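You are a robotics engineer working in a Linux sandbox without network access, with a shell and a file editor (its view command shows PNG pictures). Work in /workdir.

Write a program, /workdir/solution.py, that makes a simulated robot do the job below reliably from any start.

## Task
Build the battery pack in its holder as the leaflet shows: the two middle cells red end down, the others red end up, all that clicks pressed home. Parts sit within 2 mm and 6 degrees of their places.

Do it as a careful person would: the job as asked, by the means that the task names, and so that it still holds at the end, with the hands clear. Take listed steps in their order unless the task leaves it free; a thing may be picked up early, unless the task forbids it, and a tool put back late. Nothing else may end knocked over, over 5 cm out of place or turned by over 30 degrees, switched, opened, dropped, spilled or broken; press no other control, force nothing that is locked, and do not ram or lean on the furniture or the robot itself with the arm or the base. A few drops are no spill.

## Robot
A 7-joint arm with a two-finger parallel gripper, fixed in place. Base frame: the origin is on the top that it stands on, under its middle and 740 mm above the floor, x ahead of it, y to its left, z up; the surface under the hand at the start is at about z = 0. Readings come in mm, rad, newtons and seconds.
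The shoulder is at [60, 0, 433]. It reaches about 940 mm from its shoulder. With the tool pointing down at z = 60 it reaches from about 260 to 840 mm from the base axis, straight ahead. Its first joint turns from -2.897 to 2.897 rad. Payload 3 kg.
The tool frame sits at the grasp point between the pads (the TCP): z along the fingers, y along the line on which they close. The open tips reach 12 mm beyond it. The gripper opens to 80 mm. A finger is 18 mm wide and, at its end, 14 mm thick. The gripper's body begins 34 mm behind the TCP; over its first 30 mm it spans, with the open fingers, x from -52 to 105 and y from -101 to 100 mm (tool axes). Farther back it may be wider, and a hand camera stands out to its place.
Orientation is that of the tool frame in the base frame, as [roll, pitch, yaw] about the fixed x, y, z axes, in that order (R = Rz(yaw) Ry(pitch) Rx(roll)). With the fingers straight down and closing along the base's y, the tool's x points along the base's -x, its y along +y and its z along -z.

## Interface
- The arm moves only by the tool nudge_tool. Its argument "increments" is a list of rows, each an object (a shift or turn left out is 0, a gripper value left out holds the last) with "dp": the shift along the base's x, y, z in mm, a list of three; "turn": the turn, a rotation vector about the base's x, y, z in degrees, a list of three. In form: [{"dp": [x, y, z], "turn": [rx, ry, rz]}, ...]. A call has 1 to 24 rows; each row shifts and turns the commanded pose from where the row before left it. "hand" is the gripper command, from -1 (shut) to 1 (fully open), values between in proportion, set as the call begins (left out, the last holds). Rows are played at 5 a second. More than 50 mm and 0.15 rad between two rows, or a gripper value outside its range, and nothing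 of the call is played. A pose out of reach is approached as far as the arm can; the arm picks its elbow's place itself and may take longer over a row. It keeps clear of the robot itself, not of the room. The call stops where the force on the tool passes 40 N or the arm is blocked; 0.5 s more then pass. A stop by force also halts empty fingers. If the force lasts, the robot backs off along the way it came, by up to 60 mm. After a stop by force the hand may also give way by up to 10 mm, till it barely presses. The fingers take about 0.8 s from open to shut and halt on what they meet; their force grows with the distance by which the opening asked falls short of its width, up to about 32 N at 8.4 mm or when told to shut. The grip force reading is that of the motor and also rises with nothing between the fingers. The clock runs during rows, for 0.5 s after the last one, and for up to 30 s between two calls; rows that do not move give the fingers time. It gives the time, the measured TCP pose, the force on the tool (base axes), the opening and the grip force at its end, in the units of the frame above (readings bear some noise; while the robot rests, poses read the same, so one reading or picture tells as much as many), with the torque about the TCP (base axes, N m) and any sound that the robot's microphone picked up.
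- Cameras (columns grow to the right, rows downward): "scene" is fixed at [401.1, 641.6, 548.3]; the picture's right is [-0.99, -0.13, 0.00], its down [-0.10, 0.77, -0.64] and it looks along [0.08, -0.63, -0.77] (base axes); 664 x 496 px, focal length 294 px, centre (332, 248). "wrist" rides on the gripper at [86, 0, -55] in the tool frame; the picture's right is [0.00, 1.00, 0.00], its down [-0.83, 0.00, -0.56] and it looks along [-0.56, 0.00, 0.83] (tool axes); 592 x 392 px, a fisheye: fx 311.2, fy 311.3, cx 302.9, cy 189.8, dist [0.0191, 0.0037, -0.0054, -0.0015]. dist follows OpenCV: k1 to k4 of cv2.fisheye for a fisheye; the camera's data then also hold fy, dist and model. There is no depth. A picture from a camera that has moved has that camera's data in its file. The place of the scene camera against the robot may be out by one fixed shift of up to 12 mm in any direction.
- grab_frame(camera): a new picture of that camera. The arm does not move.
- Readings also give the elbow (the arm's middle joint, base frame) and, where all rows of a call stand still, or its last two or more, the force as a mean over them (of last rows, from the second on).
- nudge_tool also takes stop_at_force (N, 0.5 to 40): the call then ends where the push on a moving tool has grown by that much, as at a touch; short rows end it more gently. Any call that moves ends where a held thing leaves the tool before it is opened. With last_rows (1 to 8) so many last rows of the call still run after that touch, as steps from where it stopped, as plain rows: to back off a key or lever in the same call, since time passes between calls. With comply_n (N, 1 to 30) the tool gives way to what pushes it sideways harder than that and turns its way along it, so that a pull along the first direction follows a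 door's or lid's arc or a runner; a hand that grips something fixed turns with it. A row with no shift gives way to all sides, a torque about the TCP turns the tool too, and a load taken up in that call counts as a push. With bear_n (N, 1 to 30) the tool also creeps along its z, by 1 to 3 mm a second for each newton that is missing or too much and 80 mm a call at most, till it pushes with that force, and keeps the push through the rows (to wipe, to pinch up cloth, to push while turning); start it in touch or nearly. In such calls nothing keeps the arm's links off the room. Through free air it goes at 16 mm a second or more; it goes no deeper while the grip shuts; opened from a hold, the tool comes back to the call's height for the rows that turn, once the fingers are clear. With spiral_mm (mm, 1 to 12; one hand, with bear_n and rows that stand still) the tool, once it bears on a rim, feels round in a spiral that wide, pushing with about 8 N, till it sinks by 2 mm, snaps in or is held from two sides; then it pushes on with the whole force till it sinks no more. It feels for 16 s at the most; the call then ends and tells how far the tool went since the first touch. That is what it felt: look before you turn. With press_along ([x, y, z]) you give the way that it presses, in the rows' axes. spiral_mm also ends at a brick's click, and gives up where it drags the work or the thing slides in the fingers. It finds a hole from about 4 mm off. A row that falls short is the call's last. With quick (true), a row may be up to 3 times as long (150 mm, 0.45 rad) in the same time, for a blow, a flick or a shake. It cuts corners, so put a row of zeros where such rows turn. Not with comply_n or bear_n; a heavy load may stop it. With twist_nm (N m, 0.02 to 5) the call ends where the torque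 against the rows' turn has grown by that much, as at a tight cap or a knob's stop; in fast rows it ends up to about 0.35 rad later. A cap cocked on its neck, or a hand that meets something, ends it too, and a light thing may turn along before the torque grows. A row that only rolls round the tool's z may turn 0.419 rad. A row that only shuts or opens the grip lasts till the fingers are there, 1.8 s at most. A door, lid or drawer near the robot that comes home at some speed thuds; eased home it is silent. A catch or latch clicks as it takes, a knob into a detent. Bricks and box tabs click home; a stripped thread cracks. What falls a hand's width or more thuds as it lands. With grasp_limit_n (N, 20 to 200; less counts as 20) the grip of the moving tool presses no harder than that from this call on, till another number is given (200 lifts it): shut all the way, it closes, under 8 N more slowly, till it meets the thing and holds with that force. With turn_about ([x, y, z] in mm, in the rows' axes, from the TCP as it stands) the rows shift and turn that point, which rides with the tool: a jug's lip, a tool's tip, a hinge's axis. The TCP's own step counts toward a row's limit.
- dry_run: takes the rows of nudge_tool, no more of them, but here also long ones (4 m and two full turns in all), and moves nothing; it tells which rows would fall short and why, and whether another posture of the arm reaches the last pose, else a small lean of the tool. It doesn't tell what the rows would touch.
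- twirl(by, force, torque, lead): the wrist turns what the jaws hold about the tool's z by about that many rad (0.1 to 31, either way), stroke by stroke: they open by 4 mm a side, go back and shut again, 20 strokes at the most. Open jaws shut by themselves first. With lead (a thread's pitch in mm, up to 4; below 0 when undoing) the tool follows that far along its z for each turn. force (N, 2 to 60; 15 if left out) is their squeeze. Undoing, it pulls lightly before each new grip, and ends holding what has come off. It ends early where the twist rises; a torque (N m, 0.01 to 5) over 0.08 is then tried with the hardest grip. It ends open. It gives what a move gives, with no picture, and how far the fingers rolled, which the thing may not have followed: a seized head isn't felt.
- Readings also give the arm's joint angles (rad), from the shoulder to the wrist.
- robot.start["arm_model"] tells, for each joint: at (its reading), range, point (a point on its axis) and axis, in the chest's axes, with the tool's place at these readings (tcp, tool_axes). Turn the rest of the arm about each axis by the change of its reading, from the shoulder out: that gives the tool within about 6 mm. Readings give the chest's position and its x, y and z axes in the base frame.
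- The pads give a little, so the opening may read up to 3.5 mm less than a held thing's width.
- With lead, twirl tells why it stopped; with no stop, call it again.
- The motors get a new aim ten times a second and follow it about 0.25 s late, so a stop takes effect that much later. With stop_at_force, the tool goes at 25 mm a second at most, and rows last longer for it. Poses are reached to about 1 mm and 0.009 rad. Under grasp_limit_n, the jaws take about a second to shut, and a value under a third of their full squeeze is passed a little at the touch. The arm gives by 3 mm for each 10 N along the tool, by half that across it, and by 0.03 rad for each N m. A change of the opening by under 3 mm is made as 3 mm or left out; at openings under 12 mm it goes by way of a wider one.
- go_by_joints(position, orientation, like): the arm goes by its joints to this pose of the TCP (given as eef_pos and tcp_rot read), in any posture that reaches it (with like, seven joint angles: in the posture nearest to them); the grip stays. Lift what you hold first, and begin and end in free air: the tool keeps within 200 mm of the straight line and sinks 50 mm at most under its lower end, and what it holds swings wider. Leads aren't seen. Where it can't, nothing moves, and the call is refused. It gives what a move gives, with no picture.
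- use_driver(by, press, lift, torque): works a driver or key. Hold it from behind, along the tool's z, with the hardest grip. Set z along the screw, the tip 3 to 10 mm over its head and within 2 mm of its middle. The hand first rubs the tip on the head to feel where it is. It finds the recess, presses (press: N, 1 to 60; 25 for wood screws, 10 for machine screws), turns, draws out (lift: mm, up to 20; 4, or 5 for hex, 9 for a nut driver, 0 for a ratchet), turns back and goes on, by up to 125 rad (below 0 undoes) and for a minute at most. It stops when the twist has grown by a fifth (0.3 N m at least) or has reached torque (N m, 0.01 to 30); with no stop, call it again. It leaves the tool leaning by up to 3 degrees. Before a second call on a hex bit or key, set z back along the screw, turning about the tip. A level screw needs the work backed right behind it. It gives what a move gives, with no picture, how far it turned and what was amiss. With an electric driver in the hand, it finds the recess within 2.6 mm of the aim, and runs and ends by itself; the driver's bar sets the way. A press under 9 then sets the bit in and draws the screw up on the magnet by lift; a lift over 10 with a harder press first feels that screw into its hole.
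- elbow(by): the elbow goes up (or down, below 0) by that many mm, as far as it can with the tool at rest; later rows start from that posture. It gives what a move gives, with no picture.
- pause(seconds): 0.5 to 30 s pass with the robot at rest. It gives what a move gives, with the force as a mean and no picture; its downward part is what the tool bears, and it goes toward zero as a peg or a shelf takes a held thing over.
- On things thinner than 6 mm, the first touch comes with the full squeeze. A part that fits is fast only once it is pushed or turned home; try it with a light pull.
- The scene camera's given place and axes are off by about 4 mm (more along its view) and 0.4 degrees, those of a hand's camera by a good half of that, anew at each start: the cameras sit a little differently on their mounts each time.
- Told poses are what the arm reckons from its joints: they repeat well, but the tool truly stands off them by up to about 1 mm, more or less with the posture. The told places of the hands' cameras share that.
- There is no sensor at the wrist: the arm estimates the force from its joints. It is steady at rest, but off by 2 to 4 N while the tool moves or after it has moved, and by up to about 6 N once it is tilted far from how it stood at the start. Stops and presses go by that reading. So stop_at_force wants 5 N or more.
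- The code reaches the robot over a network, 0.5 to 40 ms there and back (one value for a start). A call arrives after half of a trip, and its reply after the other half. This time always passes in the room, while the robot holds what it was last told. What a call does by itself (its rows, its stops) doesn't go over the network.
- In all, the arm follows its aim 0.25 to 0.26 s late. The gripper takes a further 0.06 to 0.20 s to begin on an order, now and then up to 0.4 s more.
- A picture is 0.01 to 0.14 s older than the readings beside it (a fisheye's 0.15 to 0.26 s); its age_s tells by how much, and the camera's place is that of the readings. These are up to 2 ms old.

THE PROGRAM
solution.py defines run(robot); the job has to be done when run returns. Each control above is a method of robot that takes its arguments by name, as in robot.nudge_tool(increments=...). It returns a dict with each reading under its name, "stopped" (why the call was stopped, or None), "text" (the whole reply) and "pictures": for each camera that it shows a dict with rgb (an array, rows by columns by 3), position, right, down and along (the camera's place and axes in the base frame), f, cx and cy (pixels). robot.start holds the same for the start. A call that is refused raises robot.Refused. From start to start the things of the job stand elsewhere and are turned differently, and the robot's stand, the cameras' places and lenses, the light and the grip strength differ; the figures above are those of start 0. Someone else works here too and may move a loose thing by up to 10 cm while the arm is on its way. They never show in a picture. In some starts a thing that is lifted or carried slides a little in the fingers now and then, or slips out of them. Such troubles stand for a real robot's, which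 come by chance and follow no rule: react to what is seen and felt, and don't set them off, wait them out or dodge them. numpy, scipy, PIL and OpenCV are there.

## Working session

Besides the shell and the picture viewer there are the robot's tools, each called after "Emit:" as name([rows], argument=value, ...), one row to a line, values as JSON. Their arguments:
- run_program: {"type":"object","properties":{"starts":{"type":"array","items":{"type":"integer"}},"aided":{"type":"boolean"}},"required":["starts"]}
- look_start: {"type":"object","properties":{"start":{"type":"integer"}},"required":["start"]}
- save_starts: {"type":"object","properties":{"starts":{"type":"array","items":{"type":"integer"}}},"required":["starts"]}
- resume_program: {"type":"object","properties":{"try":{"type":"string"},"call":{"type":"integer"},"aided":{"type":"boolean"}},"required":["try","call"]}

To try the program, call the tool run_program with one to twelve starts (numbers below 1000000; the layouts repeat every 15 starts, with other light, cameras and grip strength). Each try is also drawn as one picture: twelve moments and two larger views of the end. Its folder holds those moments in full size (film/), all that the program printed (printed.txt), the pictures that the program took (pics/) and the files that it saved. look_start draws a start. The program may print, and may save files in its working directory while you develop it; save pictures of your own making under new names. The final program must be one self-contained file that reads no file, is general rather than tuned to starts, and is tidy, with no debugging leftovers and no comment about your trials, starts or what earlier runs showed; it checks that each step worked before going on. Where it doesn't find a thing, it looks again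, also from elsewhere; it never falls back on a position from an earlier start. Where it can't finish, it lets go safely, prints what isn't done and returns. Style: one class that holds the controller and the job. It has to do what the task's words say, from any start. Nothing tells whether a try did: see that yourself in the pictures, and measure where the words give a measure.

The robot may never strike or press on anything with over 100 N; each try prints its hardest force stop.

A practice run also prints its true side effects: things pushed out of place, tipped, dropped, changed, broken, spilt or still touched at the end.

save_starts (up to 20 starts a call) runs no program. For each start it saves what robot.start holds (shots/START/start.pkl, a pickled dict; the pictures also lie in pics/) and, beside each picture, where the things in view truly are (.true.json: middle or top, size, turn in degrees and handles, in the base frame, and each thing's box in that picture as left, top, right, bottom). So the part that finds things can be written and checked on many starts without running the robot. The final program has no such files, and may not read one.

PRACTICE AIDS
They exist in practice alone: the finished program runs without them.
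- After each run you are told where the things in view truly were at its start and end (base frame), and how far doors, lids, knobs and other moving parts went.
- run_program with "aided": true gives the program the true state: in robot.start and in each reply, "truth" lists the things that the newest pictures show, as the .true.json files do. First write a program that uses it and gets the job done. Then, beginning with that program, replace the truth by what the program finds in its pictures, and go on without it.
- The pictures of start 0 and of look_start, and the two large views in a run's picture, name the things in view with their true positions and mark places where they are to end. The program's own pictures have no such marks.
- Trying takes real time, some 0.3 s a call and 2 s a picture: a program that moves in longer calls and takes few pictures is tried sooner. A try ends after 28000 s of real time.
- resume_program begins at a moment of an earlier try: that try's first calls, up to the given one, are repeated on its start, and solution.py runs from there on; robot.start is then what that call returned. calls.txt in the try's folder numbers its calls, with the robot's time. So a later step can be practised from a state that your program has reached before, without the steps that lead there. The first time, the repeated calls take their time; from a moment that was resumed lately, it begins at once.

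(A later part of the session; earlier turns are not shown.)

```bash
cd /workdir && cat src/30_vision.py
```

```text
# ---------------------------------------------------------------- vision

def hue_table():
    """For every tint, how well it passes for each colour; the last column is for 'unknown'."""
    tints = (grid(range(80), range(64), range(16)) + .5) * [.04, .04, .2] + [-1.7, -1.6, 2.4]
    table = np.zeros((len(tints), len(HUES) + 1), "f")
    for k, strokes in enumerate(HUES.values()):
        for a, b, c, d, width, dark, bright in strokes:
            offset, line = tints[:, :2] - [a, b], np.array([c - a, d - b])
            off = norm(offset - np.clip(offset @ line / (line @ line), 0, 1)[:, None] * line, axis=1) / width
            beyond = np.maximum(np.maximum(dark - tints[:, 2], tints[:, 2] - bright) + .1, 0) / .2
            table[:, k] = np.maximum(table[:, k], 1 / (1 + off ** 4 + beyond ** 4))
    return table


LIKENESS = hue_table()


def make_view(picture, mount, gains, hand):
    """A wrist picture, with the corrections of the camera's mount and colours, and the hand as it stood."""
    told = hand[1] @ pose(np.c_[Y, np.cross(SIGHT, Y), SIGHT], CAMERA)
    clear = np.pad(np.ones(np.subtract(picture["rgb"].shape[:2], 6), bool), 3)
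    view = SimpleNamespace(told=told, T=told @ mount, rgb=picture["rgb"], clear=clear, hand=hand, layers={},
                           f=np.array([picture["f"], picture["fy"]], "f"), dist=[float(k) for k in picture["dist"]],
                           c=np.array([picture["cx"], picture["cy"]], "f"))
    recolour(view, gains)
    return view


def recolour(view, gains):
    """Scales a view's red, green and blue, and finds each pixel's tint."""
    view.rgb = (view.rgb * gains).astype("f")
    red, green, blue = cv2.split(np.log(cv2.GaussianBlur(view.rgb, (0, 0), .7) + 12))
    a, b, v = (np.clip(x, 0, n - 1).astype(np.int32) for x, n in (
        ((red - green + 1.7) / .04, 80), ((blue - green + 1.6) / .04, 64), (((red + green + blue) / 3 - 2.4) / .2, 16)))
    view.tint = (a * 64 + b) * 16 + v


def project(view, points):
    """Pixels of points in the fisheye picture."""
    d = (points - view.T[:3, 3].astype(points.dtype)) @ view.T[:3, :3].astype(points.dtype)
    r = np.hypot(d[..., 0], d[..., 1]) + 1e-6
    t = np.minimum(np.arctan2(r, d[..., 2]), 1.3)
    s, (a, b, c, e) = t * t, view.dist
    return d[..., :2] * (t * (1 + s * (a + s * (b + s * (c + s * e)))) / r)[..., None] * view.f + view.c


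def rays_of(view, pixels):
    """Unit rays, in the base frame, through pixels."""
    m = (pixels - view.c) / view.f
    r, (a, b, c, e) = norm(m, axis=-1, keepdims=True) + 1e-9, view.dist
    t = r
    for _ in range(3):
        t = r / (1 + t ** 2 * (a + t ** 2 * (b + t ** 2 * (c + t ** 2 * e))))
    return np.concatenate([m / r * np.sin(t), np.cos(t)], -1) @ view.T[:3, :3].T


def lookup(image, pixels):
    """The image's values at the nearest pixels; its border stands for all outside."""
    return image[np.clip(pixels[..., 1] + .5, 0, image.shape[0] - 1).astype(np.int32),
                 np.clip(pixels[..., 0] + .5, 0, image.shape[1] - 1).astype(np.int32)]


def model_edges(shape, T, view, others):
    """The edges of a shape that show in a view, with the colours expected on their two sides."""
    eye = apply(inv(T), view.T[:3, 3])
    points = [shape.rims]
    for i, (x, y, w, h, r, z0, z1) in enumerate(shape.size):
        heights = np.arange(z0 + shape.step / 2, z1, shape.step)
        if z1 - z0 > 2:
            corners = np.array([x, y]) + grid([-1, 1], [-1, 1]) * [w / 2 - r, h / 2 - r]
            back = eye[:2] - corners
            towards, spread = np.arctan2(back[:, 1], back[:, 0]), np.arccos(np.minimum(r / norm(back, axis=1), 1))
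            for sign in (-1, 1):
                n = np.c_[np.cos(towards + sign * spread), np.sin(towards + sign * spread)]
                k = (n * (corners - [x, y])).sum(1).argmax()
                points.append([[*(corners[k] + r * n[k]), z, 0, 0, 1, i] for z in heights])
    local = np.vstack([p for p in points if len(p)])
    where, along = apply(T, local[:, :3]), local[:, 3:6] @ T[:3, :3].T
    pixel = project(view, where)
    tangent = project(view, where + .5 * along) - pixel
    reach = norm(where - view.T[:3, 3], axis=1)
    keep = lookup(view.clear, pixel) & (norm(tangent, axis=1) > 40 / reach)
    local, where, pixel, tangent, reach = (a[keep] for a in (local, where, pixel, unit(tangent), reach))
    normal = tangent[:, ::-1] * [1, -1]
    offset = normal * np.clip(.35 * view.f[0] / reach, .3, 1)[:, None]
    rays = rays_of(view, np.vstack([pixel - offset, pixel + offset]))
    depth, slab, facet = (a.reshape(2, -1) for a in cast(shape, T, view.T[:3, 3], rays))
    colour = np.where(np.isfinite(depth), shape.colour[slab], -1)
    slack = np.where(local[:, 5] > 0, 3 / (norm(np.cross(rays[:len(local)], T[:3, 2]), axis=1) + .05), 2.2)
    keep = (abs(depth - reach).min(0) < slack) & (depth.min(0) > reach - slack)
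    for other, at in others + [view.hand]:
        behind, slab, _ = (a.reshape(2, -1) for a in cast(other, at, view.T[:3, 3], rays))
        keep &= behind.min(0) > reach - 3
        colour = np.where(behind < depth, other.colour[slab], colour)
    far = np.minimum(depth, 1e4)
    crease = (abs(far[0] - far[1]) > 4) | ((FACETS[facet[0]] * FACETS[facet[1]]).sum(1) < .5)
    plain = colour[0] == colour[1]
    keep &= ~plain | crease
    return SimpleNamespace(local=local[keep], where=where[keep], pixel=pixel[keep], normal=normal[keep],
                           colour=colour[:, keep], plain=plain[keep])


def find_edges(shape, T, view, others, span):
    """Model edges with the picture's edge strength up to span pixels to either side of each."""
    e = model_edges(shape, T, view, others)
    if len(e.pixel) < 8:
        return None
    offsets = np.arange(-span - 2, span + 2.1, .5)
    line = e.pixel[:, None] + offsets[:, None] * e.normal[:, None]
    aside = (e.normal[:, ::-1] * [1, -1])[:, None]
    profile = sum(cv2.remap(view.rgb, (line + k * aside).astype("f"), None, cv2.INTER_CUBIC,
                            borderMode=cv2.BORDER_REPLICATE) for k in (-1, 0, 1)) / 3
    slope = profile[:, 5:-3] + profile[:, 6:-2] - profile[:, 3:-5] - profile[:, 2:-6]
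    slope /= 2 * np.sqrt(profile[:, 4:-4].max(2, keepdims=True).clip(0) / 128 + .1)
    e.offsets, e.slope = offsets[4:-4], norm(slope - .4 * slope.mean(2, keepdims=True), axis=2)
    e.strength = e.slope / (e.slope + 14)
    tint = lookup(view.tint, line)
    first, second = (LIKENESS[tint, c[:, None]] for c in e.colour)
    change = (first[:, :-8] - first[:, 8:] + second[:, 8:] - second[:, :-8]) / (e.colour >= 0).sum(0)[:, None]
    e.strength *= np.where(e.plain[:, None], 1, np.clip(.55 + change, .15, 1))
    peak = np.zeros(e.slope.shape, bool)
    peak[:, 1:-1] = (e.slope[:, 1:-1] >= e.slope[:, :-2]) & (e.slope[:, 1:-1] > e.slope[:, 2:])
    e.strength *= peak & lookup(view.clear, line[:, 4:-4])
    before, after = np.roll(e.slope, 1, 1), np.roll(e.slope, -1, 1)
    e.place = e.offsets + .25 * np.clip((after - before) / (2 * e.slope - before - after + 1e-6), -1, 1)
    e.gain = np.stack([((project(view, e.where + .1 * a) - e.pixel) * e.normal).sum(1) * 10 for a in (X, Y, Z)], 1)
    return e


def match_edges(e, expected, spread):
    """For each model edge, the offset of the likeliest picture edge and the weight to give it."""
    liking = e.strength * np.exp(-.5 * ((e.place - expected[:, None]) / spread) ** 2)
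    rows, best = np.arange(len(liking)), liking.argmax(1)
    return e.place[rows, best], liking[rows, best] * e.strength[rows, best] * np.where(e.plain, .2, 1)


def search_edges(terms, weight, wanted, span):
    """The step that lays most model edges on picture edges, by a shrinking random search within the prior."""
    rng, spread, best = np.random.default_rng(0), np.linalg.cholesky(inv(weight)), np.array([wanted, 0 * wanted])
    for shrink in np.geomspace(1.3, .1, 6):
        steps = np.vstack([best, best[np.arange(600) % len(best)] + rng.normal(size=(600, len(wanted))) @ spread.T * shrink])
        score = -.5 * ((steps - wanted) @ weight * (steps - wanted)).sum(1)
        for e, J in terms:
            soft = grey_dilation(e.strength, structure=-np.linspace(-.8, .8, 2 * int(2 + span * shrink / 3) + 1)[None] ** 2)
            columns = np.clip((steps @ J.T + span) * 2 + .5, 0, 4 * span).astype(int)
            score += soft[np.arange(len(J)), columns] @ np.where(e.plain, .4, 1) * min(1, 200 / len(J))
        best = steps[np.argsort(-score)[:int(4 + 20 * shrink)]]
    return best[0]


def solve_edges(terms, weight, wanted, span):
    """Least squares over (edges, Jacobian) terms and a prior, while the matches are narrowed down."""
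    x = search_edges(terms, weight, wanted, span) if span > 6 else np.zeros(len(weight))
    for spread in np.geomspace(np.clip(span / 2, 1, 3), np.clip(span / 6, .7, 1.5), 5):
        H, b = weight, weight @ wanted
        for e, J in terms:
            offset, w = match_edges(e, J @ x, spread)
            w = w * 2 / spread ** 2 * min(1, 150 / len(w))
            H, b = H + J.T @ (J * w[:, None]), b + J.T @ (w * offset)
        x = np.linalg.solve(H, b)
    return x


def fit(shape, T, views, others, prior, sigma, spans=(6, 4, 3), axes=np.eye(3), pivot=None):
    """The pose near T whose edges best match the views, given a prior pose and its spreads along and about axes."""
    scaled = np.kron(np.eye(2), axes) / np.r_[sigma[:3], np.radians(sigma[3:])]
    pivot = shape.middle if pivot is None else pivot
    for span in spans:
        about = apply(T, pivot)
        edges = [find_edges(shape, T, view, others, span) for view in views]
        terms = [(e, np.hstack([e.gain, np.cross(e.where - about, e.gain)])) for e in edges if e]
        wanted = np.r_[apply(prior, pivot) - about, rotvec(prior[:3, :3] @ T[:3, :3].T)]
        T = nudged(T, solve_edges(terms, scaled @ scaled.T, wanted, span), about)
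    return T


def edge_support(shape, T, views, others):
    """The share of a shape's expected edges that the views show."""
    found, expected = 0, 3
    for e in filter(None, (find_edges(shape, T, view, others, 2) for view in views)):
        weight = np.where(e.plain, .2, 1)
        found += weight @ np.minimum(e.strength * np.exp(-.5 * e.place ** 2) / .5, 1).max(1)
        expected += weight.sum()
    return found / expected


def backdrop(view, others):
    """The depth and colour that the known things give each block of 3 x 3 pixels."""
    pixels = grid(np.arange(1, view.rgb.shape[0] + 1, 3), np.arange(1, view.rgb.shape[1] + 1, 3))[:, ::-1]
    depth, colour = np.full(len(pixels), 1e4), np.full(len(pixels), -1)
    for shape, T in others + [view.hand]:
        key = id(shape), T.tobytes(), view.T.tobytes()
        if key not in view.layers:
            if view.layers.get("for") is not view.T:
                view.layers = {"for": view.T, "rays": rays_of(view, pixels)}
            reach, slab, _ = cast(shape, T, view.T[:3, 3], view.layers["rays"])
            hit = np.flatnonzero(np.isfinite(reach))
            view.layers[key] = hit, reach[hit], shape.colour[slab[hit]]
        hit, reach, paint = view.layers[key]
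        nearer = reach < depth[hit]
        depth[hit[nearer]], colour[hit[nearer]] = reach[nearer], paint[nearer]
    rows = len(range(1, view.rgb.shape[0] + 1, 3))
    depth, colour = (a.reshape(rows, -1).repeat(3, 0).repeat(3, 1)[:view.rgb.shape[0], :view.rgb.shape[1]]
                     for a in (depth.astype("f"), colour))
    return SimpleNamespace(view=view, depth=np.where(view.clear, cv2.erode(depth, np.ones((3, 3))), 0), colour=colour,
                           explained=cv2.dilate(LIKENESS[view.tint, colour], np.ones((3, 3))))


def template(shape, direction):
    """Sample points of a shape seen from a direction: a group for each colour and one just outside it."""
    if direction not in shape.templates:
        way, halo, n = unit(np.array(direction, float)), 3 + .08 * shape.radius, 64
        across = unit(np.cross(way, [.6, .8, .01]))
        eye, ticks = shape.middle + 400 * way, np.linspace(-1, 1, n) * (shape.radius + halo)
        rays = unit(shape.middle + grid(ticks, ticks) @ [across, np.cross(way, across)] - eye)
        depth, slab, _ = cast(shape, np.eye(4), eye, rays)
        gap, nearest = distance_transform_edt(np.isinf(depth).reshape(n, n), ticks[1] - ticks[0], return_indices=True)
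        gap, nearest = gap.ravel(), (nearest[0] * n + nearest[1]).ravel()
        points, colour = eye + rays * depth[nearest, None], shape.colour[slab[nearest]]
        groups = [np.flatnonzero((gap == 0) & (colour == c)) for c in np.unique(shape.colour)]
        weight = np.sqrt([len(g) * (len(g) > 3) for g in groups]) + 1e-6
        groups.append(np.flatnonzero((gap > .3 * halo) & (gap < halo)))
        picks = np.array([g[(np.arange(40) * .618 % 1 * len(g)).astype(int)] if len(g) else np.zeros(40, int)
                          for g in groups])
        shape.templates[direction] = (np.nan_to_num(points[picks]).astype("f"), colour[picks],
                                      np.r_[.6 * weight / weight.sum(), .4])
    return shape.templates[direction]


def agreement(shape, R, middles, backdrops):
    """For many poses of a shape (turns R, middles), how well its colours match the views, from 0 to 1."""
    total, count = np.zeros(len(R)), np.full(len(R), 1e-3)
    for back in backdrops:
        view = back.view
        to_eye = view.T[:3, 3] - middles
        rows = np.flatnonzero((abs(project(view, middles) - view.c) < view.c + 15).all(1))
        if not len(rows):
            continue
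        directions, which = np.unique(np.rint(3 * unit(np.einsum("hij,hi->hj", R[rows], to_eye[rows]))).astype(int),
                                      axis=0, return_inverse=True)
        points, colour, weight = (np.array(a)[which] for a in zip(*(template(shape, tuple(d)) for d in directions)))
        points = ((points - shape.middle.astype("f")) @ R[rows, None].transpose(0, 1, 3, 2).astype("f")
                  + middles[rows, None, None].astype("f"))
        pixel = project(view, points)
        at = lookup(np.arange(view.tint.size, dtype=np.int32).reshape(view.tint.shape), pixel)
        seen = (back.depth.take(at) > norm(points - view.T[:3, 3].astype("f"), axis=-1) - 8).astype("f")
        like = LIKENESS[view.tint.take(at), colour]
        taken = back.colour.take(at) == colour
        like[:, -1] = 1 - like[:, -1]
        seen[:, -1] *= ~taken[:, -1]
        like[:, :-1] *= 1 - .4 * taken[:, :-1]
        share = ((like * seen).sum(2) + .5) / (seen.sum(2) + 1)
        shown = (np.average(seen.mean(2)[:, :-1], 1, weight[:, :-1])) ** 2
        closeness, weight = (300 / norm(to_eye[rows], axis=1)) ** 2, weight * (seen.mean(2) + .1) ** .5
        total[rows] += closeness * shown * np.exp((weight * np.log(share)).sum(1) / weight.sum(1))
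        count[rows] += closeness * (shown + .03)
    return total / count


def anneal(shape, T, backdrops, spread, rng):
    """The best colour match that a shrinking random search finds around T, and its score."""
    R, middles = T[None, :3, :3], apply(T, shape.middle)[None]
    for shrink in np.geomspace(1, .15, 7):
        parent = np.arange(160) % len(R)
        step = rng.normal(size=(160, 6)) * spread * shrink * (np.arange(160) >= len(R))[:, None]
        R, middles = Rotation.from_rotvec(np.radians(step[:, 3:])).as_matrix() @ R[parent], middles[parent] + step[:, :3]
        score = agreement(shape, R, middles, backdrops)
        best = np.argsort(-score)[:10]
        R, middles = R[best], middles[best]
    return pose(R[0], middles[0] - R[0] @ shape.middle), score.max()


def candidates(shape, rests, places, backdrops, count):
    """The likeliest distinct poses of a shape that lies, in one of its rests, at or just over one of the places."""
    marked = np.zeros(len(places))
    middles = places + Z * (4 - bottom(shape, pose(rests[0], -rests[0] @ shape.middle)))
    for back in backdrops:
        own = LIKENESS[:, np.unique(shape.colour)].max(1) * (1 - LIKENESS[:, 0])
        size = int(shape.radius * .5) + 3
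        density = cv2.blur(own[back.view.tint] * (1 - back.explained) * back.view.clear, (size, size))
        marked += lookup(density * back.view.clear, project(back.view, middles)) > .17
    yaws = np.arange(0, 360, 24)
    turns = np.array([turn(Z, yaw) @ R for R in rests for yaw in (yaws[:1] if is_round(shape, R) else yaws)])
    heights = -(np.einsum("hj,pj->hp", turns[:, 2], shape.skin - shape.middle)).min(1)
    place, which, lift = grid(np.flatnonzero(marked >= min(2, len(backdrops))), range(len(turns)), (0, 12)).astype(int).T
    R, middles = turns[which], places[place] + np.outer(heights[which] + lift, Z)
    score = np.concatenate([agreement(shape, R[i:i + 3000], middles[i:i + 3000], backdrops)
                            for i in range(0, len(R), 3000)] + [[]])
    found = []
    while len(found) < count and score.max(initial=0) > .3:
        k = score.argmax()
        found.append(pose(R[k], middles[k] - R[k] @ shape.middle))
        score[norm(middles - middles[k], axis=1) < max(.9 * np.sort(shape.high - shape.low)[1], 14)] = 0
    return found


def find_leaflet(holder, views):
    """The pose behind the holder in which the leaflet's lower edges best part it from the green of the bench."""
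    poses = np.array([holder @ pose(turn(Z, yaw) @ turn(X, -29), (x, y, 2))
                      for x, y, yaw in grid(range(-200, 201, 8), range(170, 321, 6), range(-14, 15, 2))])
    score = 0
    for side in SIDES:
        points = np.vstack([grid([-210 - 8 * side, 210 + 8 * side], [0], range(10, 130, 12)),
                            grid(range(-190, 191, 20), [0], [-8 * side])])
        points = (points @ poses[:, :3, :3].transpose(0, 2, 1) + poses[:, None, :3, 3]).astype("f")
        score += side * sum(lookup(LIKENESS[view.tint, 0] * view.clear, project(view, points)).mean(1) for view in views)
    return poses[score.argmax()]


def calibrate(shape, T, views):
    """The camera's true place on the hand, and the pose of a thing that stands on the bench, from many views of it."""
    T, mount = shifted(level(shape, T), -Z * T[2, 3]), np.eye(4)
    alone = [fit(shape, T, [view], [], T, [6, 6, 2, .2, .2, 1.5], (20, 8, 3)) for view in views]
    slack = np.array([(T - P)[:3, 3] for P in alone])
    for span in (4, 4, 3, 3):
        terms = []
        for j, view in enumerate(views):
            view.T = shifted(view.told @ mount, slack[j])
            e = find_edges(shape, T, view, [], span)
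            if e:
                J = np.zeros((len(e.gain), 12 + slack.size))
                J[:, :6] = -np.hstack([e.gain @ view.T[:3, :3], np.cross(e.where - view.T[:3, 3], e.gain) @ view.T[:3, :3]])
                J[:, 6:12] = np.hstack([e.gain, np.cross(e.where - T[:3, 3], e.gain)])
                J[:, 12 + 3 * j:15 + 3 * j] = -e.gain
                terms.append((e, J))
        sigma = np.r_[[2.5] * 3, [.004] * 3, 10, 10, 1, .002, .002, 1, [.5] * slack.size]
        wanted = np.r_[-mount[:3, 3], -rotvec(mount[:3, :3]), 0, 0, -T[2, 3], np.cross(T[:3, 2], Z), -slack.ravel()]
        x = solve_edges(terms, np.diag(sigma ** -2), wanted, span)
        mount = mount @ pose(Rotation.from_rotvec(x[3:6]).as_matrix(), x[:3])
        T, slack = nudged(T, x[6:12], T[:3, 3]), slack + x[12:].reshape(-1, 3)
    for view in views:
        view.T = view.told @ mount
    return mount, T


def quality(shape, T, backdrops, others):
    """How well both the colours and the edges bear a pose out, from 0 to 1."""
    colours = agreement(shape, T[None, :3, :3], apply(T, shape.middle)[None], backdrops)[0]
    return colours * edge_support(shape, T, [back.view for back in backdrops], others)


def facing(mark, T, view):
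    """How squarely a view faces a mark."""
    return unit(apply(inv(T), view.T[:3, 3]) - mark.rows.mean((0, 1))) @ mark.axis


def contrast(mark, T, views):
    """How strongly the views show a pattern at the place of a mark."""
    total = 0
    for view in views:
        profile = np.log(lookup(view.rgb, project(view, apply(T, mark.rows))).mean((1, 2)) + 10)
        total += (profile[2:] - profile[:-2]).std() * (facing(mark, T, view) > .3)
    return total


def nearest_views(backdrops, point, count):
    """Those that show a point best."""
    def cost(back):
        reach = norm(point - back.view.T[:3, 3])
        pixel = project(back.view, point)
        return reach + .3 * norm(pixel - back.view.c) + 1e4 * (lookup(back.depth, pixel) < reach - 40)
    return [back for back in sorted(backdrops, key=cost)[:count] if cost(back) < 1e4]


def refine(shape, guesses, backdrops, others, rng, rests=None, leaning=False):
    """Fits a shape around rough poses, each also turned by quarters: (quality, pose), the best first."""
    def judged(T, near, tilt):
        T = fit(shape, T, [back.view for back in near], others, T, [5, 5, 5, tilt + .1, tilt + .1, 10], (5, 3))
        doubt = .003 * tilt + .06 * max(overlap(shape, T, others) - 4, 0)
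        return quality(shape, T, near, others) - doubt, T, near, tilt

    rough, results, reach = [], [], 2 + shape.radius / 10
    for T in guesses:
        near, flat = nearest_views(backdrops, apply(T, shape.middle), 3), level(shape, T)
        for start, tilt in [(flat, 0), (T, 12)][:1 + leaning]:
            if len(guesses) == 1:
                results.append(judged(start, near, tilt))
            for P in variants(shape, start, [flat] + (rests or [])):
                spread = [reach, reach, 4, tilt, tilt, 0 if is_round(shape, P) else 12]
                rough.append((*anneal(shape, P, near, spread, rng), near, tilt))
    rough.sort(key=lambda r: -r[1])
    results += [judged(T, near, tilt) for T, score, near, tilt in rough[:20 if rests else 12] if score > .75 * rough[0][1]]
    results += [judged(shifted(T, -Z * bottom(shape, T)), near, tilt)
                for _, T, near, tilt in results if not tilt and not -3 < bottom(shape, T) < 5]
    if results and shape.radius > 35:   # rows of bores also match one pitch further on
        _, T, near, tilt = max(results, key=lambda result: result[0])
        results += [judged(T @ pose(p=X * PITCH * side), near, tilt) for side in SIDES]
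    return sorted((result[:2] for result in results), key=lambda result: -result[0])
```

```bash
cd /workdir && cat src/40_arm.py src/50_grasps.py; sed -n 1,330p src/60_builder.py
```

```text
# ---------------------------------------------------------------- kinematics

def make_arm(start):
    model, chest = start["arm_model"], pose(np.transpose(start["chest axes"]), start["chest position"])
    axes = unit(np.array(model["axis"]) @ chest[:3, :3].T)
    home = chest @ pose(Rotation.from_matrix(np.transpose(model["tool_axes"])).as_matrix(), model["tcp"])
    low, high = np.transpose(model["range"]) + [[.06], [-.05]]
    low[3] = .52
    return SimpleNamespace(at=np.array(model["at"]), low=low, high=high, points=apply(chest, model["point"]),
                           axes=axes, cross=np.cross(np.eye(3), axes[:, None]), home=home)


def forward(arm, q):
    """For rows of joint angles: the tool's poses, and a point on each joint's axis and its direction."""
    T, points, axes = np.tile(np.eye(4), (len(q), 1, 1)), [], []
    for point, axis, K, a in zip(arm.points, arm.axes, arm.cross, (q - arm.at).T[:, :, None, None]):
        points.append(T[:, :3, :3] @ point + T[:, :3, 3])
        axes.append(T[:, :3, :3] @ axis)
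        T[:, :3, :3] = T[:, :3, :3] @ (np.eye(3) + np.sin(a) * K + (1 - np.cos(a)) * (K @ K))
        T[:, :3, 3] = points[-1] - T[:, :3, :3] @ point
    return T @ arm.home, np.stack(points, 1), np.stack(axes, 1)


def inverse(arm, poses, seed=None):
    """Joint angles for poses of the tool, with the elbow up, and whether they reach them."""
    middle = (arm.low[6] + arm.high[6]) / 2
    if seed is None:
        q = np.tile([0, .5, 0, 2, 0, .7, 0], (len(poses), 1))
        q[:, 0] = np.arctan2(poses[:, 1, 3], poses[:, 0, 3] - arm.points[0, 0])
        q[:, 6] = q[:, 0] - np.arctan2(-poses[:, 0, 1], poses[:, 1, 1])
    else:
        q = np.broadcast_to(seed, (len(poses), 7))
    ease, endless, rounds = np.array([1, 1, .35, 1, 1, 1, 1]), np.array([0] * 6 + [99]), 40 if seed is None else 14
    for k in range(rounds):
        T, points, axes = forward(arm, q)
        error = np.hstack([(poses - T)[:, :3, 3] / 300, np.cross(T[:, :3, :3], poses[:, :3, :3], axis=1).sum(2) / 2])
        J = np.concatenate([np.cross(axes, T[:, None, :3, 3] - points) / 300, axes], 2).transpose(0, 2, 1) * ease
        wish = -q * [0, 0, .5, 0, .05, 0, 0] * (k < rounds - 14)
        rest = np.linalg.solve(J @ J.transpose(0, 2, 1) + 1e-3 * np.eye(6), error[..., None] - J @ wish[..., None])
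        step = ((J.transpose(0, 2, 1) @ rest)[..., 0] + wish) * ease
        q = np.clip(q + step / np.maximum(1, abs(step).max(1, keepdims=True) / .3), arm.low - endless, arm.high + endless)
    if seed is None:
        q[:, 6] = (q[:, 6] - middle + np.pi) % (2 * np.pi) - np.pi + middle
    reached = (norm(error, axis=1) < .003) & ((T * poses)[:, :3, :3].sum((1, 2)) > 2)
    spare = np.minimum(q - arm.low, arm.high - q).min(1)
    return np.clip(q, arm.low, arm.high), reached & (spare > (.04 if seed is None else -1e-6))


def tool_turn(heading, tilt=0):
    """The fingers down and the camera looking along a heading; a tilt swings the fingers that way."""
    return turn(Z, heading) @ turn(Y, -tilt) @ np.diag([-1., 1, -1])


def pinches(name, T, floor):
    """The ways to pinch a part from above: tool poses in the part's frame, with their width and merit."""
    shape, found = SHAPES[name], []
    for x, y, w, h, r, z0, z1 in [s[1:] for s in HANDLES.get(name, [])] or shape.size[:1]:
        centre, half, curved = np.array([x, y, (z0 + z1) / 2]), np.array([w, h, z1 - z0]) / 2, h == 2 * r
        for axis in FACETS[:24] if curved else FACETS[[0, 6, 12, 18, 24, 25]]:
            width = w if curved else 2 * half @ abs(axis)
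            if width > 76 or abs(T[2, :3] @ axis) > .47 or (name == "fuse" and axis[2]):
                continue
            first = X if axis[2] else Z
            second = np.cross(axis, first)
            extent = half @ abs(first), 1.5 if curved else half @ abs(second) - .5 * r
            face = grid(*[(np.arange(n) + .5) / n * 2 - 1 for n in np.clip(np.int32(extent) * 4, 4, 40)]) * extent
            patch = 4 * np.prod(extent) / len(face) * (3 if curved else 1)
            for swing in np.arange(0, 360, 7.5):
                c, s = np.cos(np.radians(swing)), np.sin(np.radians(swing))
                along, across = c * first + s * second, c * second - s * first
                if T[2, :3] @ along > -.48:
                    continue
                u, v = face @ [-s, c], face @ [c, s]
                offsets = np.unique(np.round(np.linspace(-1, 1, 9) * u.max() / 3)) * 3
                under, up = abs(u - offsets[:, None]) < 8.7, T[2, :3]
                depth = np.where(under, v, 99).min(1)[:, None] + [3, 4, 5.5, 7, 9, 11, 13, 16, 20, 25] - 12.6
                tips = (apply(T, centre)[2] + offsets * (up @ across) + 12.3 * (up @ along) - 9 * abs(up @ across)
                        - (width / 2 + 20) * abs(up @ axis))
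                depth = np.c_[depth, (tips - floor - 1.2) / -(up @ along)]
                firm = under * np.clip((10 - abs(u - offsets[:, None])) / 4, .5, 1)
                area = patch * (firm[:, None] * (abs(v - depth[..., None] - 2) < 10.2)).sum(2)
                i, j = np.nonzero((area > 3) & (depth <= depth[:, -1:]))
                G = np.tile(pose(np.c_[across, axis, along]), (len(i), 1, 1))
                G[:, :3, 3] = centre + np.outer(offsets[i], across) + np.outer(depth[i, j], along)
                lever = abs((G[:, :3, 3] - shape.middle) @ across)
                merit = .6 * np.log(np.minimum(area[i, j], 200)) - lever / 50 - abs(offsets[i]) / 60 - .5 * (width > 70)
                found.append((G, np.full(len(i), width), np.full(len(i), swing), merit - T[2, :3] @ along - 3 * abs(T[2, :3] @ axis)))
    return [np.concatenate(column) for column in zip(*found)]


def corner_pinches(name, T, floor):
    """The like for pinches from any side, at whatever sticks out. The part may turn as the fingers close."""
    shape, flat, found = SHAPES[name], level(SHAPES[name], T), []
    points = apply(flat, (make_shape(HANDLES[name][-1:]) if name in HANDLES else shape).skin)
    for heading, tilt, depth in grid(range(0, 360, 15), np.arange(-30, 53, 7.5), (3.4, 6, 10)):
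        R = tool_turn(heading, tilt)
        local = points @ turn(Z, heading)
        tip = turn(Z, heading) @ (local.min(0) + local.max(0)) / 2
        tip[2] = max(points[:, 2].max() - depth, floor + 1.2) + 9 * abs(R[2, 0])
        width = np.ptp(local[:, 1])
        if width < 70:
            found.append((inv(flat) @ pose(R, tip - 12.3 * R[:, 2]), width, -tilt, depth / 10 - width / 8 + R[2, 2] ** 2))
    return [np.array(column) for column in zip(*found)] or pinches(name, T, floor)


# ---------------------------------------------------------------- the controller and the job

class PackBuilder:
    """Finds the parts with the wrist camera and builds the pack from them, checking each step."""

    def __init__(self, robot):
        self.robot, self.arm, self.rng = robot, make_arm(robot.start), np.random.default_rng(0)
        self.mount, self.gains, self.held, self.bench, self.failures = np.eye(4), np.ones(3), None, 0., 0
        self.clicked = False   # whether the part of the present step was heard to go home
        self.things = [SimpleNamespace(name=name, shape=SHAPES[name], T=None, last=None, sure=True,
                                       loose=name not in FURNITURE) for name in SEARCH_ORDER]
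        self.holder, self.leaflet = self.named("holder")[0], self.named("leaflet")[0]
        self.named("plinth")[0].T = np.eye(4)
        self.read(robot.start)
        self.aim = self.tcp

    def named(self, name):
        return [thing for thing in self.things if thing.name == name]

    def known(self, *without):
        return [t for t in self.things if t.T is not None and not any(t is other for other in without)]

    def loose(self, *without):
        return [thing for thing in self.known(*without) if thing.loose]

    def scenery(self, *without):
        return [(thing.shape, thing.T) for thing in self.known(*without)]

    # ------------------------------------------------------------ moving

    def read(self, reply):
        self.reply, self.q, self.opening = reply, np.array(reply["joint angles"]), reply["gripper_width"]
        self.tcp = pose(Rotation.from_euler("xyz", reply["tcp_rot"]).as_matrix(), reply["eef_pos"])
        self.force, heard = np.array(reply["ft_force"]), str(reply.get("heard"))
        if "snap" in heard or "pop" in heard:
            self.clicked = heard.rfind("snap") > heard.rfind("pop")
        if self.held:
            self.held.T = self.tcp @ self.held.in_hand

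    def call(self, control, **arguments):
        """Works a control of the robot; tells why it stopped early, if it did."""
        self.read(getattr(self.robot, control)(**arguments))
        thing, stopped = self.held, self.reply["stopped"]
        if thing and (self.opening < .3 * thing.width or "left the tool" in (stopped or "")):
            self.held, self.aim = None, self.tcp
            self.forget(thing)
            raise RuntimeError(f"the {thing.name} slipped out of the fingers")
        return stopped

    def slide(self, T, speed=150, **options):
        """Goes to a pose in a straight line; tells whether nothing stopped it."""
        shift, spin = T[:3, 3] - self.aim[:3, 3], np.degrees(rotvec(T[:3, :3] @ self.aim[:3, :3].T))
        count = int(max(norm(shift) / (speed / 5), norm(spin) / 6)) + 1
        rows = [{"dp": (shift / count).tolist(), "turn": (spin / count).tolist()}] * count
        stopped = any(self.call("nudge_tool", increments=rows[i:i + 24], **options) for i in range(0, count, 24))
        way = unit(shift)
        self.aim = shifted(T, way * (way @ (self.tcp[:3, 3] - T[:3, 3]))) if stopped else T
        return not stopped

    def grip(self, opening):
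        """Sets the fingers' opening; tells whether nothing stopped them."""
        stopped = self.call("nudge_tool", increments=[{"dp": [0, 0, 0]}] * 3, hand=min(opening, 80) / 40 - 1)
        if "force" in (stopped or ""):
            self.aim = self.tcp
        return not stopped

    def hand(self):
        return hand_shape(round(self.opening), round(self.opening))

    def obstacles(self, around, *without, reach=330):
        """Surface points of the known things near a place."""
        points = np.vstack([apply(T, shape.skin) for shape, T in self.scenery(self.held, *without)])
        return points[norm(points[:, :2] - around[:2], axis=1) < reach]

    def reach(self, poses, seed=None):
        """Joint angles for poses, and whether the arm gets there clear of the leaflet and the wall."""
        q, good = inverse(self.arm, poses, seed)
        return q, good & self.arm_clear(q)

    def arm_clear(self, q, margin=10):
        """Whether the arm keeps off the wall, the leaflet, the plinth and what stands on the bench."""
        if self.holder.T is None:
            return np.ones(len(q), bool)
        tool, joints, _ = forward(self.arm, q)
        elbow, wrist, tip = joints[:, 3], joints[:, 5], tool[:, :3, 3]
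        balls = np.stack([elbow, (elbow + wrist) / 2, (elbow + 3 * wrist) / 4, wrist, tip - 200 * tool[:, :3, 2], tip], 1)
        near = apply(inv(self.holder.T), balls)
        good = (near[..., 1] < WALL - 100 - margin).all(1)
        good &= (near[:, :5, 2] > np.where(norm(near[:, :5, :2], axis=2) < 120, 180, 115) + margin).all(1)
        for thing in self.leaflet, self.named("plinth")[0]:
            if thing.T is not None:
                good &= (distance(thing.shape, apply(inv(thing.T), balls[:, 2:5])) > 70 + margin).all(1)
        return good

    def room(self, poses, most, floor=0):
        """How near the hand and what it holds come to the bench or to other things, at each pose."""
        points = self.obstacles(poses[len(poses) // 2, :3, 3], reach=2000)
        bodies = [(self.hand(), poses)] + ([(self.held.shape, poses @ self.held.in_hand)] if self.held else [])
        points = points[points[:, 2] > min(bottom(shape, at).min() for shape, at in bodies) - most]
        return np.min([np.minimum(clearance(shape, at, points, most), bottom(shape, at) - floor) for shape, at in bodies], 0)

    def travel(self, T):
        """Goes to a pose in free air by the joints, rising and keeping off the plinth as far as is needed."""
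        (goal,), _ = inverse(self.arm, T[None])
        least = 18. if self.held or norm((T - self.tcp)[:2, 3]) < 40 else 80.
        tightest = min(self.room(np.array([self.tcp, T]), 6.).min() - 1.5, 3)
        for out, height in grid([0, 60], [0, 60, 90, 120, 150, 190, 230, 280, 340, 420]):
            ends = np.array([shifted(P, Z * max(height - P[2, 3], 0) + X * out * (P[0, 3] < 330)) for P in (self.tcp, T)])
            (up, over), _ = inverse(self.arm, ends, np.array([self.q, goal]))
            path = np.linspace(up, over, int(abs(over - up).max() / .04) + 3)
            lifts = np.vstack([np.linspace(self.q, up, 8), np.linspace(over, goal, 8)])
            if (self.arm_clear(path, 0).all() and self.room(forward(self.arm, path)[0], 18., least - 18).min() >= 18
                    and self.room(forward(self.arm, lifts)[0], 6.).min() >= tightest):
                legs = int((abs(over - up) / ([.8] * 6 + [2.4])).max()) + 1
                stops = [up, *np.linspace(up, over, legs + 1)[1:], goal]
                if all(self.swing(q) for q, before in zip(stops, [self.q] + stops) if abs(q - before).max() > .004):
                    return
        raise RuntimeError("no free way was found for the arm")

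    def swing(self, q):
        """Goes to a posture; tells whether the robot agreed to."""
        T = forward(self.arm, q[None])[0][0]
        try:
            stopped = self.call("go_by_joints", position=T[:3, 3].tolist(), like=q.tolist(),
                                orientation=Rotation.from_matrix(T[:3, :3]).as_euler("xyz").tolist())
        except self.robot.Refused:
            return angle(T, self.aim) < 20 and self.slide(T, 25, stop_at_force=10)
        self.aim = self.tcp if stopped else T
        if stopped:
            raise RuntimeError(f"the arm was stopped on its way: {stopped}")
        return True

    # ------------------------------------------------------------ looking

    def look(self):
        self.call("pause", seconds=.5)
        picture = self.robot.grab_frame(camera="wrist")["pictures"]["wrist"]
        return make_view(picture, self.mount, self.gains, (self.hand(), self.tcp))

    def look_at(self, point, distance, heading=None, tilt=-10, unlike=None, side=None):
        """A picture of a point from about this distance, heading and tilt, from unlike another view, or from a side."""
        radial = np.degrees(np.arctan2(point[1], point[0] - 60))
        turns, tilts, ranges = grid(np.arange(-150, 181, 30), np.arange(-58, 39, 12), [1, 1.25, 1.6]).T
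        R = np.array([tool_turn(radial + a, b) for a, b in zip(turns, tilts)])
        eyes = point - R @ SIGHT * distance * ranges[:, None]
        poses, ways = np.array([pose(r, eye - r @ CAMERA) for r, eye in zip(R, eyes)]), unit(eyes - point)
        q, good = self.reach(poses)
        good &= self.room(poses, 30.) >= 30
        cost = abs(tilts - tilt) / 20 + 4 * ranges + abs(q - self.q).sum(1) / 3 + 100 * ~good
        for shape, T in self.scenery():
            if shape.radius > 30 and overlap(SHAPES["cap"], pose(p=point), [(shape, T)]) < 1:
                cost += 6 * (cast(shape, T, point, ways)[0] < distance)
        if heading is not None:
            cost += abs(turns - heading) / 10
        if unlike:
            cost += 15 * np.maximum(ways @ unit(unlike.T[:3, 3] - point) - .75, 0)
        if side is not None:
            cost += 20 * np.maximum(.65 - ways @ side, 0)
        if cost.min() < 100:
            self.travel(poses[cost.argmin()])
        return self.look()

    def look_twice(self, point, distance=185, tilt=-10):
        first = self.look_at(point, distance, tilt=tilt)
        return [first, self.look_at(point, distance, tilt=tilt, unlike=first)]

    def forget(self, thing):
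        if thing.T is not None:
            thing.T, thing.last, thing.sure = None, apply(thing.T, thing.shape.middle), False

    def find(self, name, views, around=None):
        """Searches views for the missing things of a name; one that got lost may lie any way up."""
        shape = SHAPES[name]
        for _ in range(3):
            missing, others = [thing for thing in self.named(name) if thing.T is None], self.scenery()
            if not missing:
                return
            before, usual = len(missing), all(thing.sure for thing in missing)
            rests, backdrops = RESTS[name][:1] if usual else RESTS[name], [backdrop(view, others) for view in views]
            groups = 6 if name == "holder" else 1
            guesses = candidates(shape, rests, self.places(shape, around), backdrops, groups * (2 * len(missing) + 1))
            results = [result for k in range(groups) for result in refine(
                shape, guesses[k::groups], backdrops, others, self.rng, None, name in LEANING or not usual)]
            for score, T in sorted(results, key=lambda result: -result[0]):
                if missing and score > LEAST.get(name, .4) and overlap(shape, T, self.scenery()) < 8:
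                    missing.pop().T = T
            if len(missing) == before:
                return

    def places(self, shape, around=None):
        """A grid of the places, on the bench and on the pack, where a shape may lie."""
        gap = np.clip(np.sort(shape.high - shape.low)[1] / 3.5, 5, 18)
        if self.holder.T is None:
            places = grid(np.arange(0, 850, gap), np.arange(-800, 800, gap), [0])
            return places[abs(norm(places, axis=1) - 550) < 270]
        places = apply(self.holder.T, grid(np.arange(-600, 600, gap), np.arange(-240, 330, gap), [0]))
        for thing in self.known():
            if thing.name in ("plinth", "leaflet", "bin"):
                places = places[distance(thing.shape, apply(inv(thing.T), places + 80 * Z)) > 0]
        pack = np.vstack([apply(t.T, t.shape.skin) for t in self.known() if not t.loose and t.shape.radius < 80])
        tops = places[norm(places - self.holder.T[:3, 3], axis=1) < 50]
        tops[:, 2] = [pack[norm(pack[:, :2] - top[:2], axis=1) < 8, 2].max(initial=0) for top in tops]
        places = np.vstack([places, tops[tops[:, 2] > 18]])
        return places if around is None else places[norm((places - around)[:, :2], axis=1) < 190]

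    def find_holder(self):
        """Finds the holder and the leaflet behind it, and calibrates the camera on the holder."""
        self.slide(shifted(self.tcp, Z * max(400 - self.tcp[2, 3], 0)))
        views = []
        for headings, tilt in ((60, 0, -60), -8), ((-90, -30, 30, 90), -20):
            if self.holder.T is None:
                for heading in headings:
                    self.travel(pose(tool_turn(heading, tilt), (430, 0, 430)))
                    views.append(self.look())
                self.balance(views)
                self.find("holder", views)
        if self.holder.T is None:
            raise RuntimeError("the holder was not found")
        middle = self.holder.T[:3, 3]
        views.append(self.look_at(apply(self.holder.T, (0, 120, 0)), 480, tilt=-34))
        self.leaflet.T, self.named("bin")[0].T = find_leaflet(self.holder.T, views), self.holder.T
        for heading, tilt, distance in (90, 2, 230), (90, -34, 240), (0, -34, 240), (0, 2, 230), (-90, -34, 240), (-90, 2, 230):
            views.append(self.look_at(middle, distance, heading, tilt))
        self.mount, self.holder.T = calibrate(self.holder.shape, self.holder.T, views)
        self.bench = self.holder.T[2, 3]
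        self.balance(views)

    def balance(self, views):
        """Takes the colour cast out of these and all later views, by the holder's white or else by what is brightest."""
        if self.holder.T is None:
            pixels = np.vstack([view.rgb.reshape(-1, 3) for view in views])
            whites, usual = pixels[pixels.min(1) >= np.percentile(pixels.min(1), 98)], [.983, 1, .984]
        else:
            spots = apply(self.holder.T, grid([-57, -50, 50, 57], range(-25, 26, 5), [10]))
            whites, usual = np.vstack([lookup(view.rgb, project(view, spots)) for view in views]), [.963, 1, 1.033]
        gains = np.clip(usual / np.median((whites + 1) / (whites[:, 1:2] + 1), 0), .8, 1.25)
        self.gains = self.gains * gains
        for view in views:
            recolour(view, gains)

    def survey(self, close=False):
        """Searches pictures of the whole bench for all that is missing or no longer where it was."""
        xs, ys = (range(-400, 401, 200), (-150, 10, 170)) if close else (range(-375, 376, 250), (-95, 115))
        spots = [(x, y, 0) for k, x in enumerate(xs) for y in ys[::SIDES[k % 2]]]
        spots = apply(self.holder.T, spots + self.rng.uniform(-30, 30, (len(spots), 3)) * [close, close, 0])
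        views = [self.look_at(spot, 330 if close else 400, tilt=-28) for spot in spots]
        for thing in self.loose():
            others = self.scenery(thing)
            near = nearest_views([backdrop(view, others) for view in views], apply(thing.T, thing.shape.middle), 3)
            if quality(thing.shape, thing.T, near, others) < .6 * LEAST.get(thing.name, .4):
                self.forget(thing)
        for name in dict.fromkeys(SEARCH_ORDER):
            self.find(name, views)

    def search(self, thing):
        """Looks for a thing round where it was last, then all over the bench."""
        self.forget(thing)
        thing.sure = False
        if thing.last is not None:
            self.find(thing.name, self.look_twice(thing.last * [1, 1, 0], 330, -28), thing.last)
        for close in False, True:
            if thing.T is None:
                self.survey(close)
        if thing.T is None:
            raise RuntimeError(f"the {thing.name} was not found")

    def identify(self, thing, views):
        """Fits a thing anew to close views, in each way that it may lie; tells whether they bear it out."""
        shape, others, rests = thing.shape, self.scenery(thing), None if thing.sure else RESTS[thing.name]
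        results = refine(shape, [thing.T], [backdrop(view, others) for view in views], others, self.rng, rests, True)
        if not results or results[0][0] < LEAST.get(thing.name, .4):
            return False
        T, mark = results[0][1], MARKS.get(thing.name)
        if mark:
            twin = T @ nudged(np.eye(4), np.r_[0, 0, 0, np.pi * mark.axis], shape.middle)
            T = max(T, twin, key=lambda P: contrast(mark, P, views))
        thing.T = self.levelled(thing, T, views)
        return True

    def locate(self, thing):
        """Measures a loose thing's pose from close by, from two sides and from that of its mark."""
        mark = MARKS.get(thing.name)
        for _ in range(3):
            if thing.T is not None:
                middle = apply(thing.T, thing.shape.middle)
                views = self.look_twice(middle)
                while self.identify(thing, views):
                    side = thing.T[:3, :3] @ mark.axis if mark else -Z
                    if side[2] < -.7 or len(views) > 4 or any(facing(mark, thing.T, view) > .4 for view in views):
                        thing.sure = not mark
                        return
                    views.append(self.look_at(middle, 185, side=side))
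            self.search(thing)
        raise RuntimeError(f"the {thing.name} could not be made out")

    def levelled(self, thing, T, views):
        """A pose fitted anew as lying flat, if it nearly does."""
        shape, flat = thing.shape, level(thing.shape, T)
        if angle(flat, T) > 3.5:
            return T
        above = bottom(shape, flat) - self.bench
        prior, spread = (shifted(flat, -Z * above), .08) if above < 2.5 else (flat, 2)
        return fit(shape, flat, views, self.scenery(thing), prior, [3, 3, spread, .1, .1, 5], (3, 2))

    # ------------------------------------------------------------ planning

    def hand_room(self, poses, widths, gaps, points):
        """How near fingers that close on these widths, and the padded hand, come to the bench or the points."""
        room = np.zeros(len(poses))
        for width, gap in {*zip(widths, gaps)}:
            hand, these = hand_shape(round(width) + 3, min(round(width + 2 * gap), 80), 4), (widths == width) & (gaps == gap)
            room[these] = np.minimum(clearance(hand, poses[these], points, 6.), 2 * (bottom(hand, poses[these]) - self.bench))
        return room

    def usable(self, thing, G, widths, merit, ignore=(), judge=None):
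        """Those of the best pinches that the hand can take where the thing lies: (row, gap, worth), best first."""
        points, own = self.obstacles(thing.T[:3, 3], thing, *ignore), apply(thing.T, thing.shape.skin)
        merit = merit + self.failures * .2 * np.sin(G[:, :3, :3].reshape(-1, 9) @ self.rng.normal(0, 2, 9))
        order = np.argsort(-merit)
        order = order[bottom(hand_shape(0, 0, 4), thing.T @ G[order]) > self.bench + 1]
        for chunk in np.array_split(order, len(order) // 400 + 1):
            poses = thing.T @ G[chunk]
            q, good = self.reach(poses)
            chunk, poses, q = chunk[good], poses[good], q[good]
            good = self.reach(poses @ pose(p=-Z * BACK))[1]
            good[good] = self.hand_room(poses[good], widths[chunk[good]], np.full(good.sum(), 4), own) > .8
            rows, poses, q = (np.repeat(a[good], 2, 0) for a in (chunk, poses, q))
            gaps = np.resize([6., 2.5], len(rows))
```

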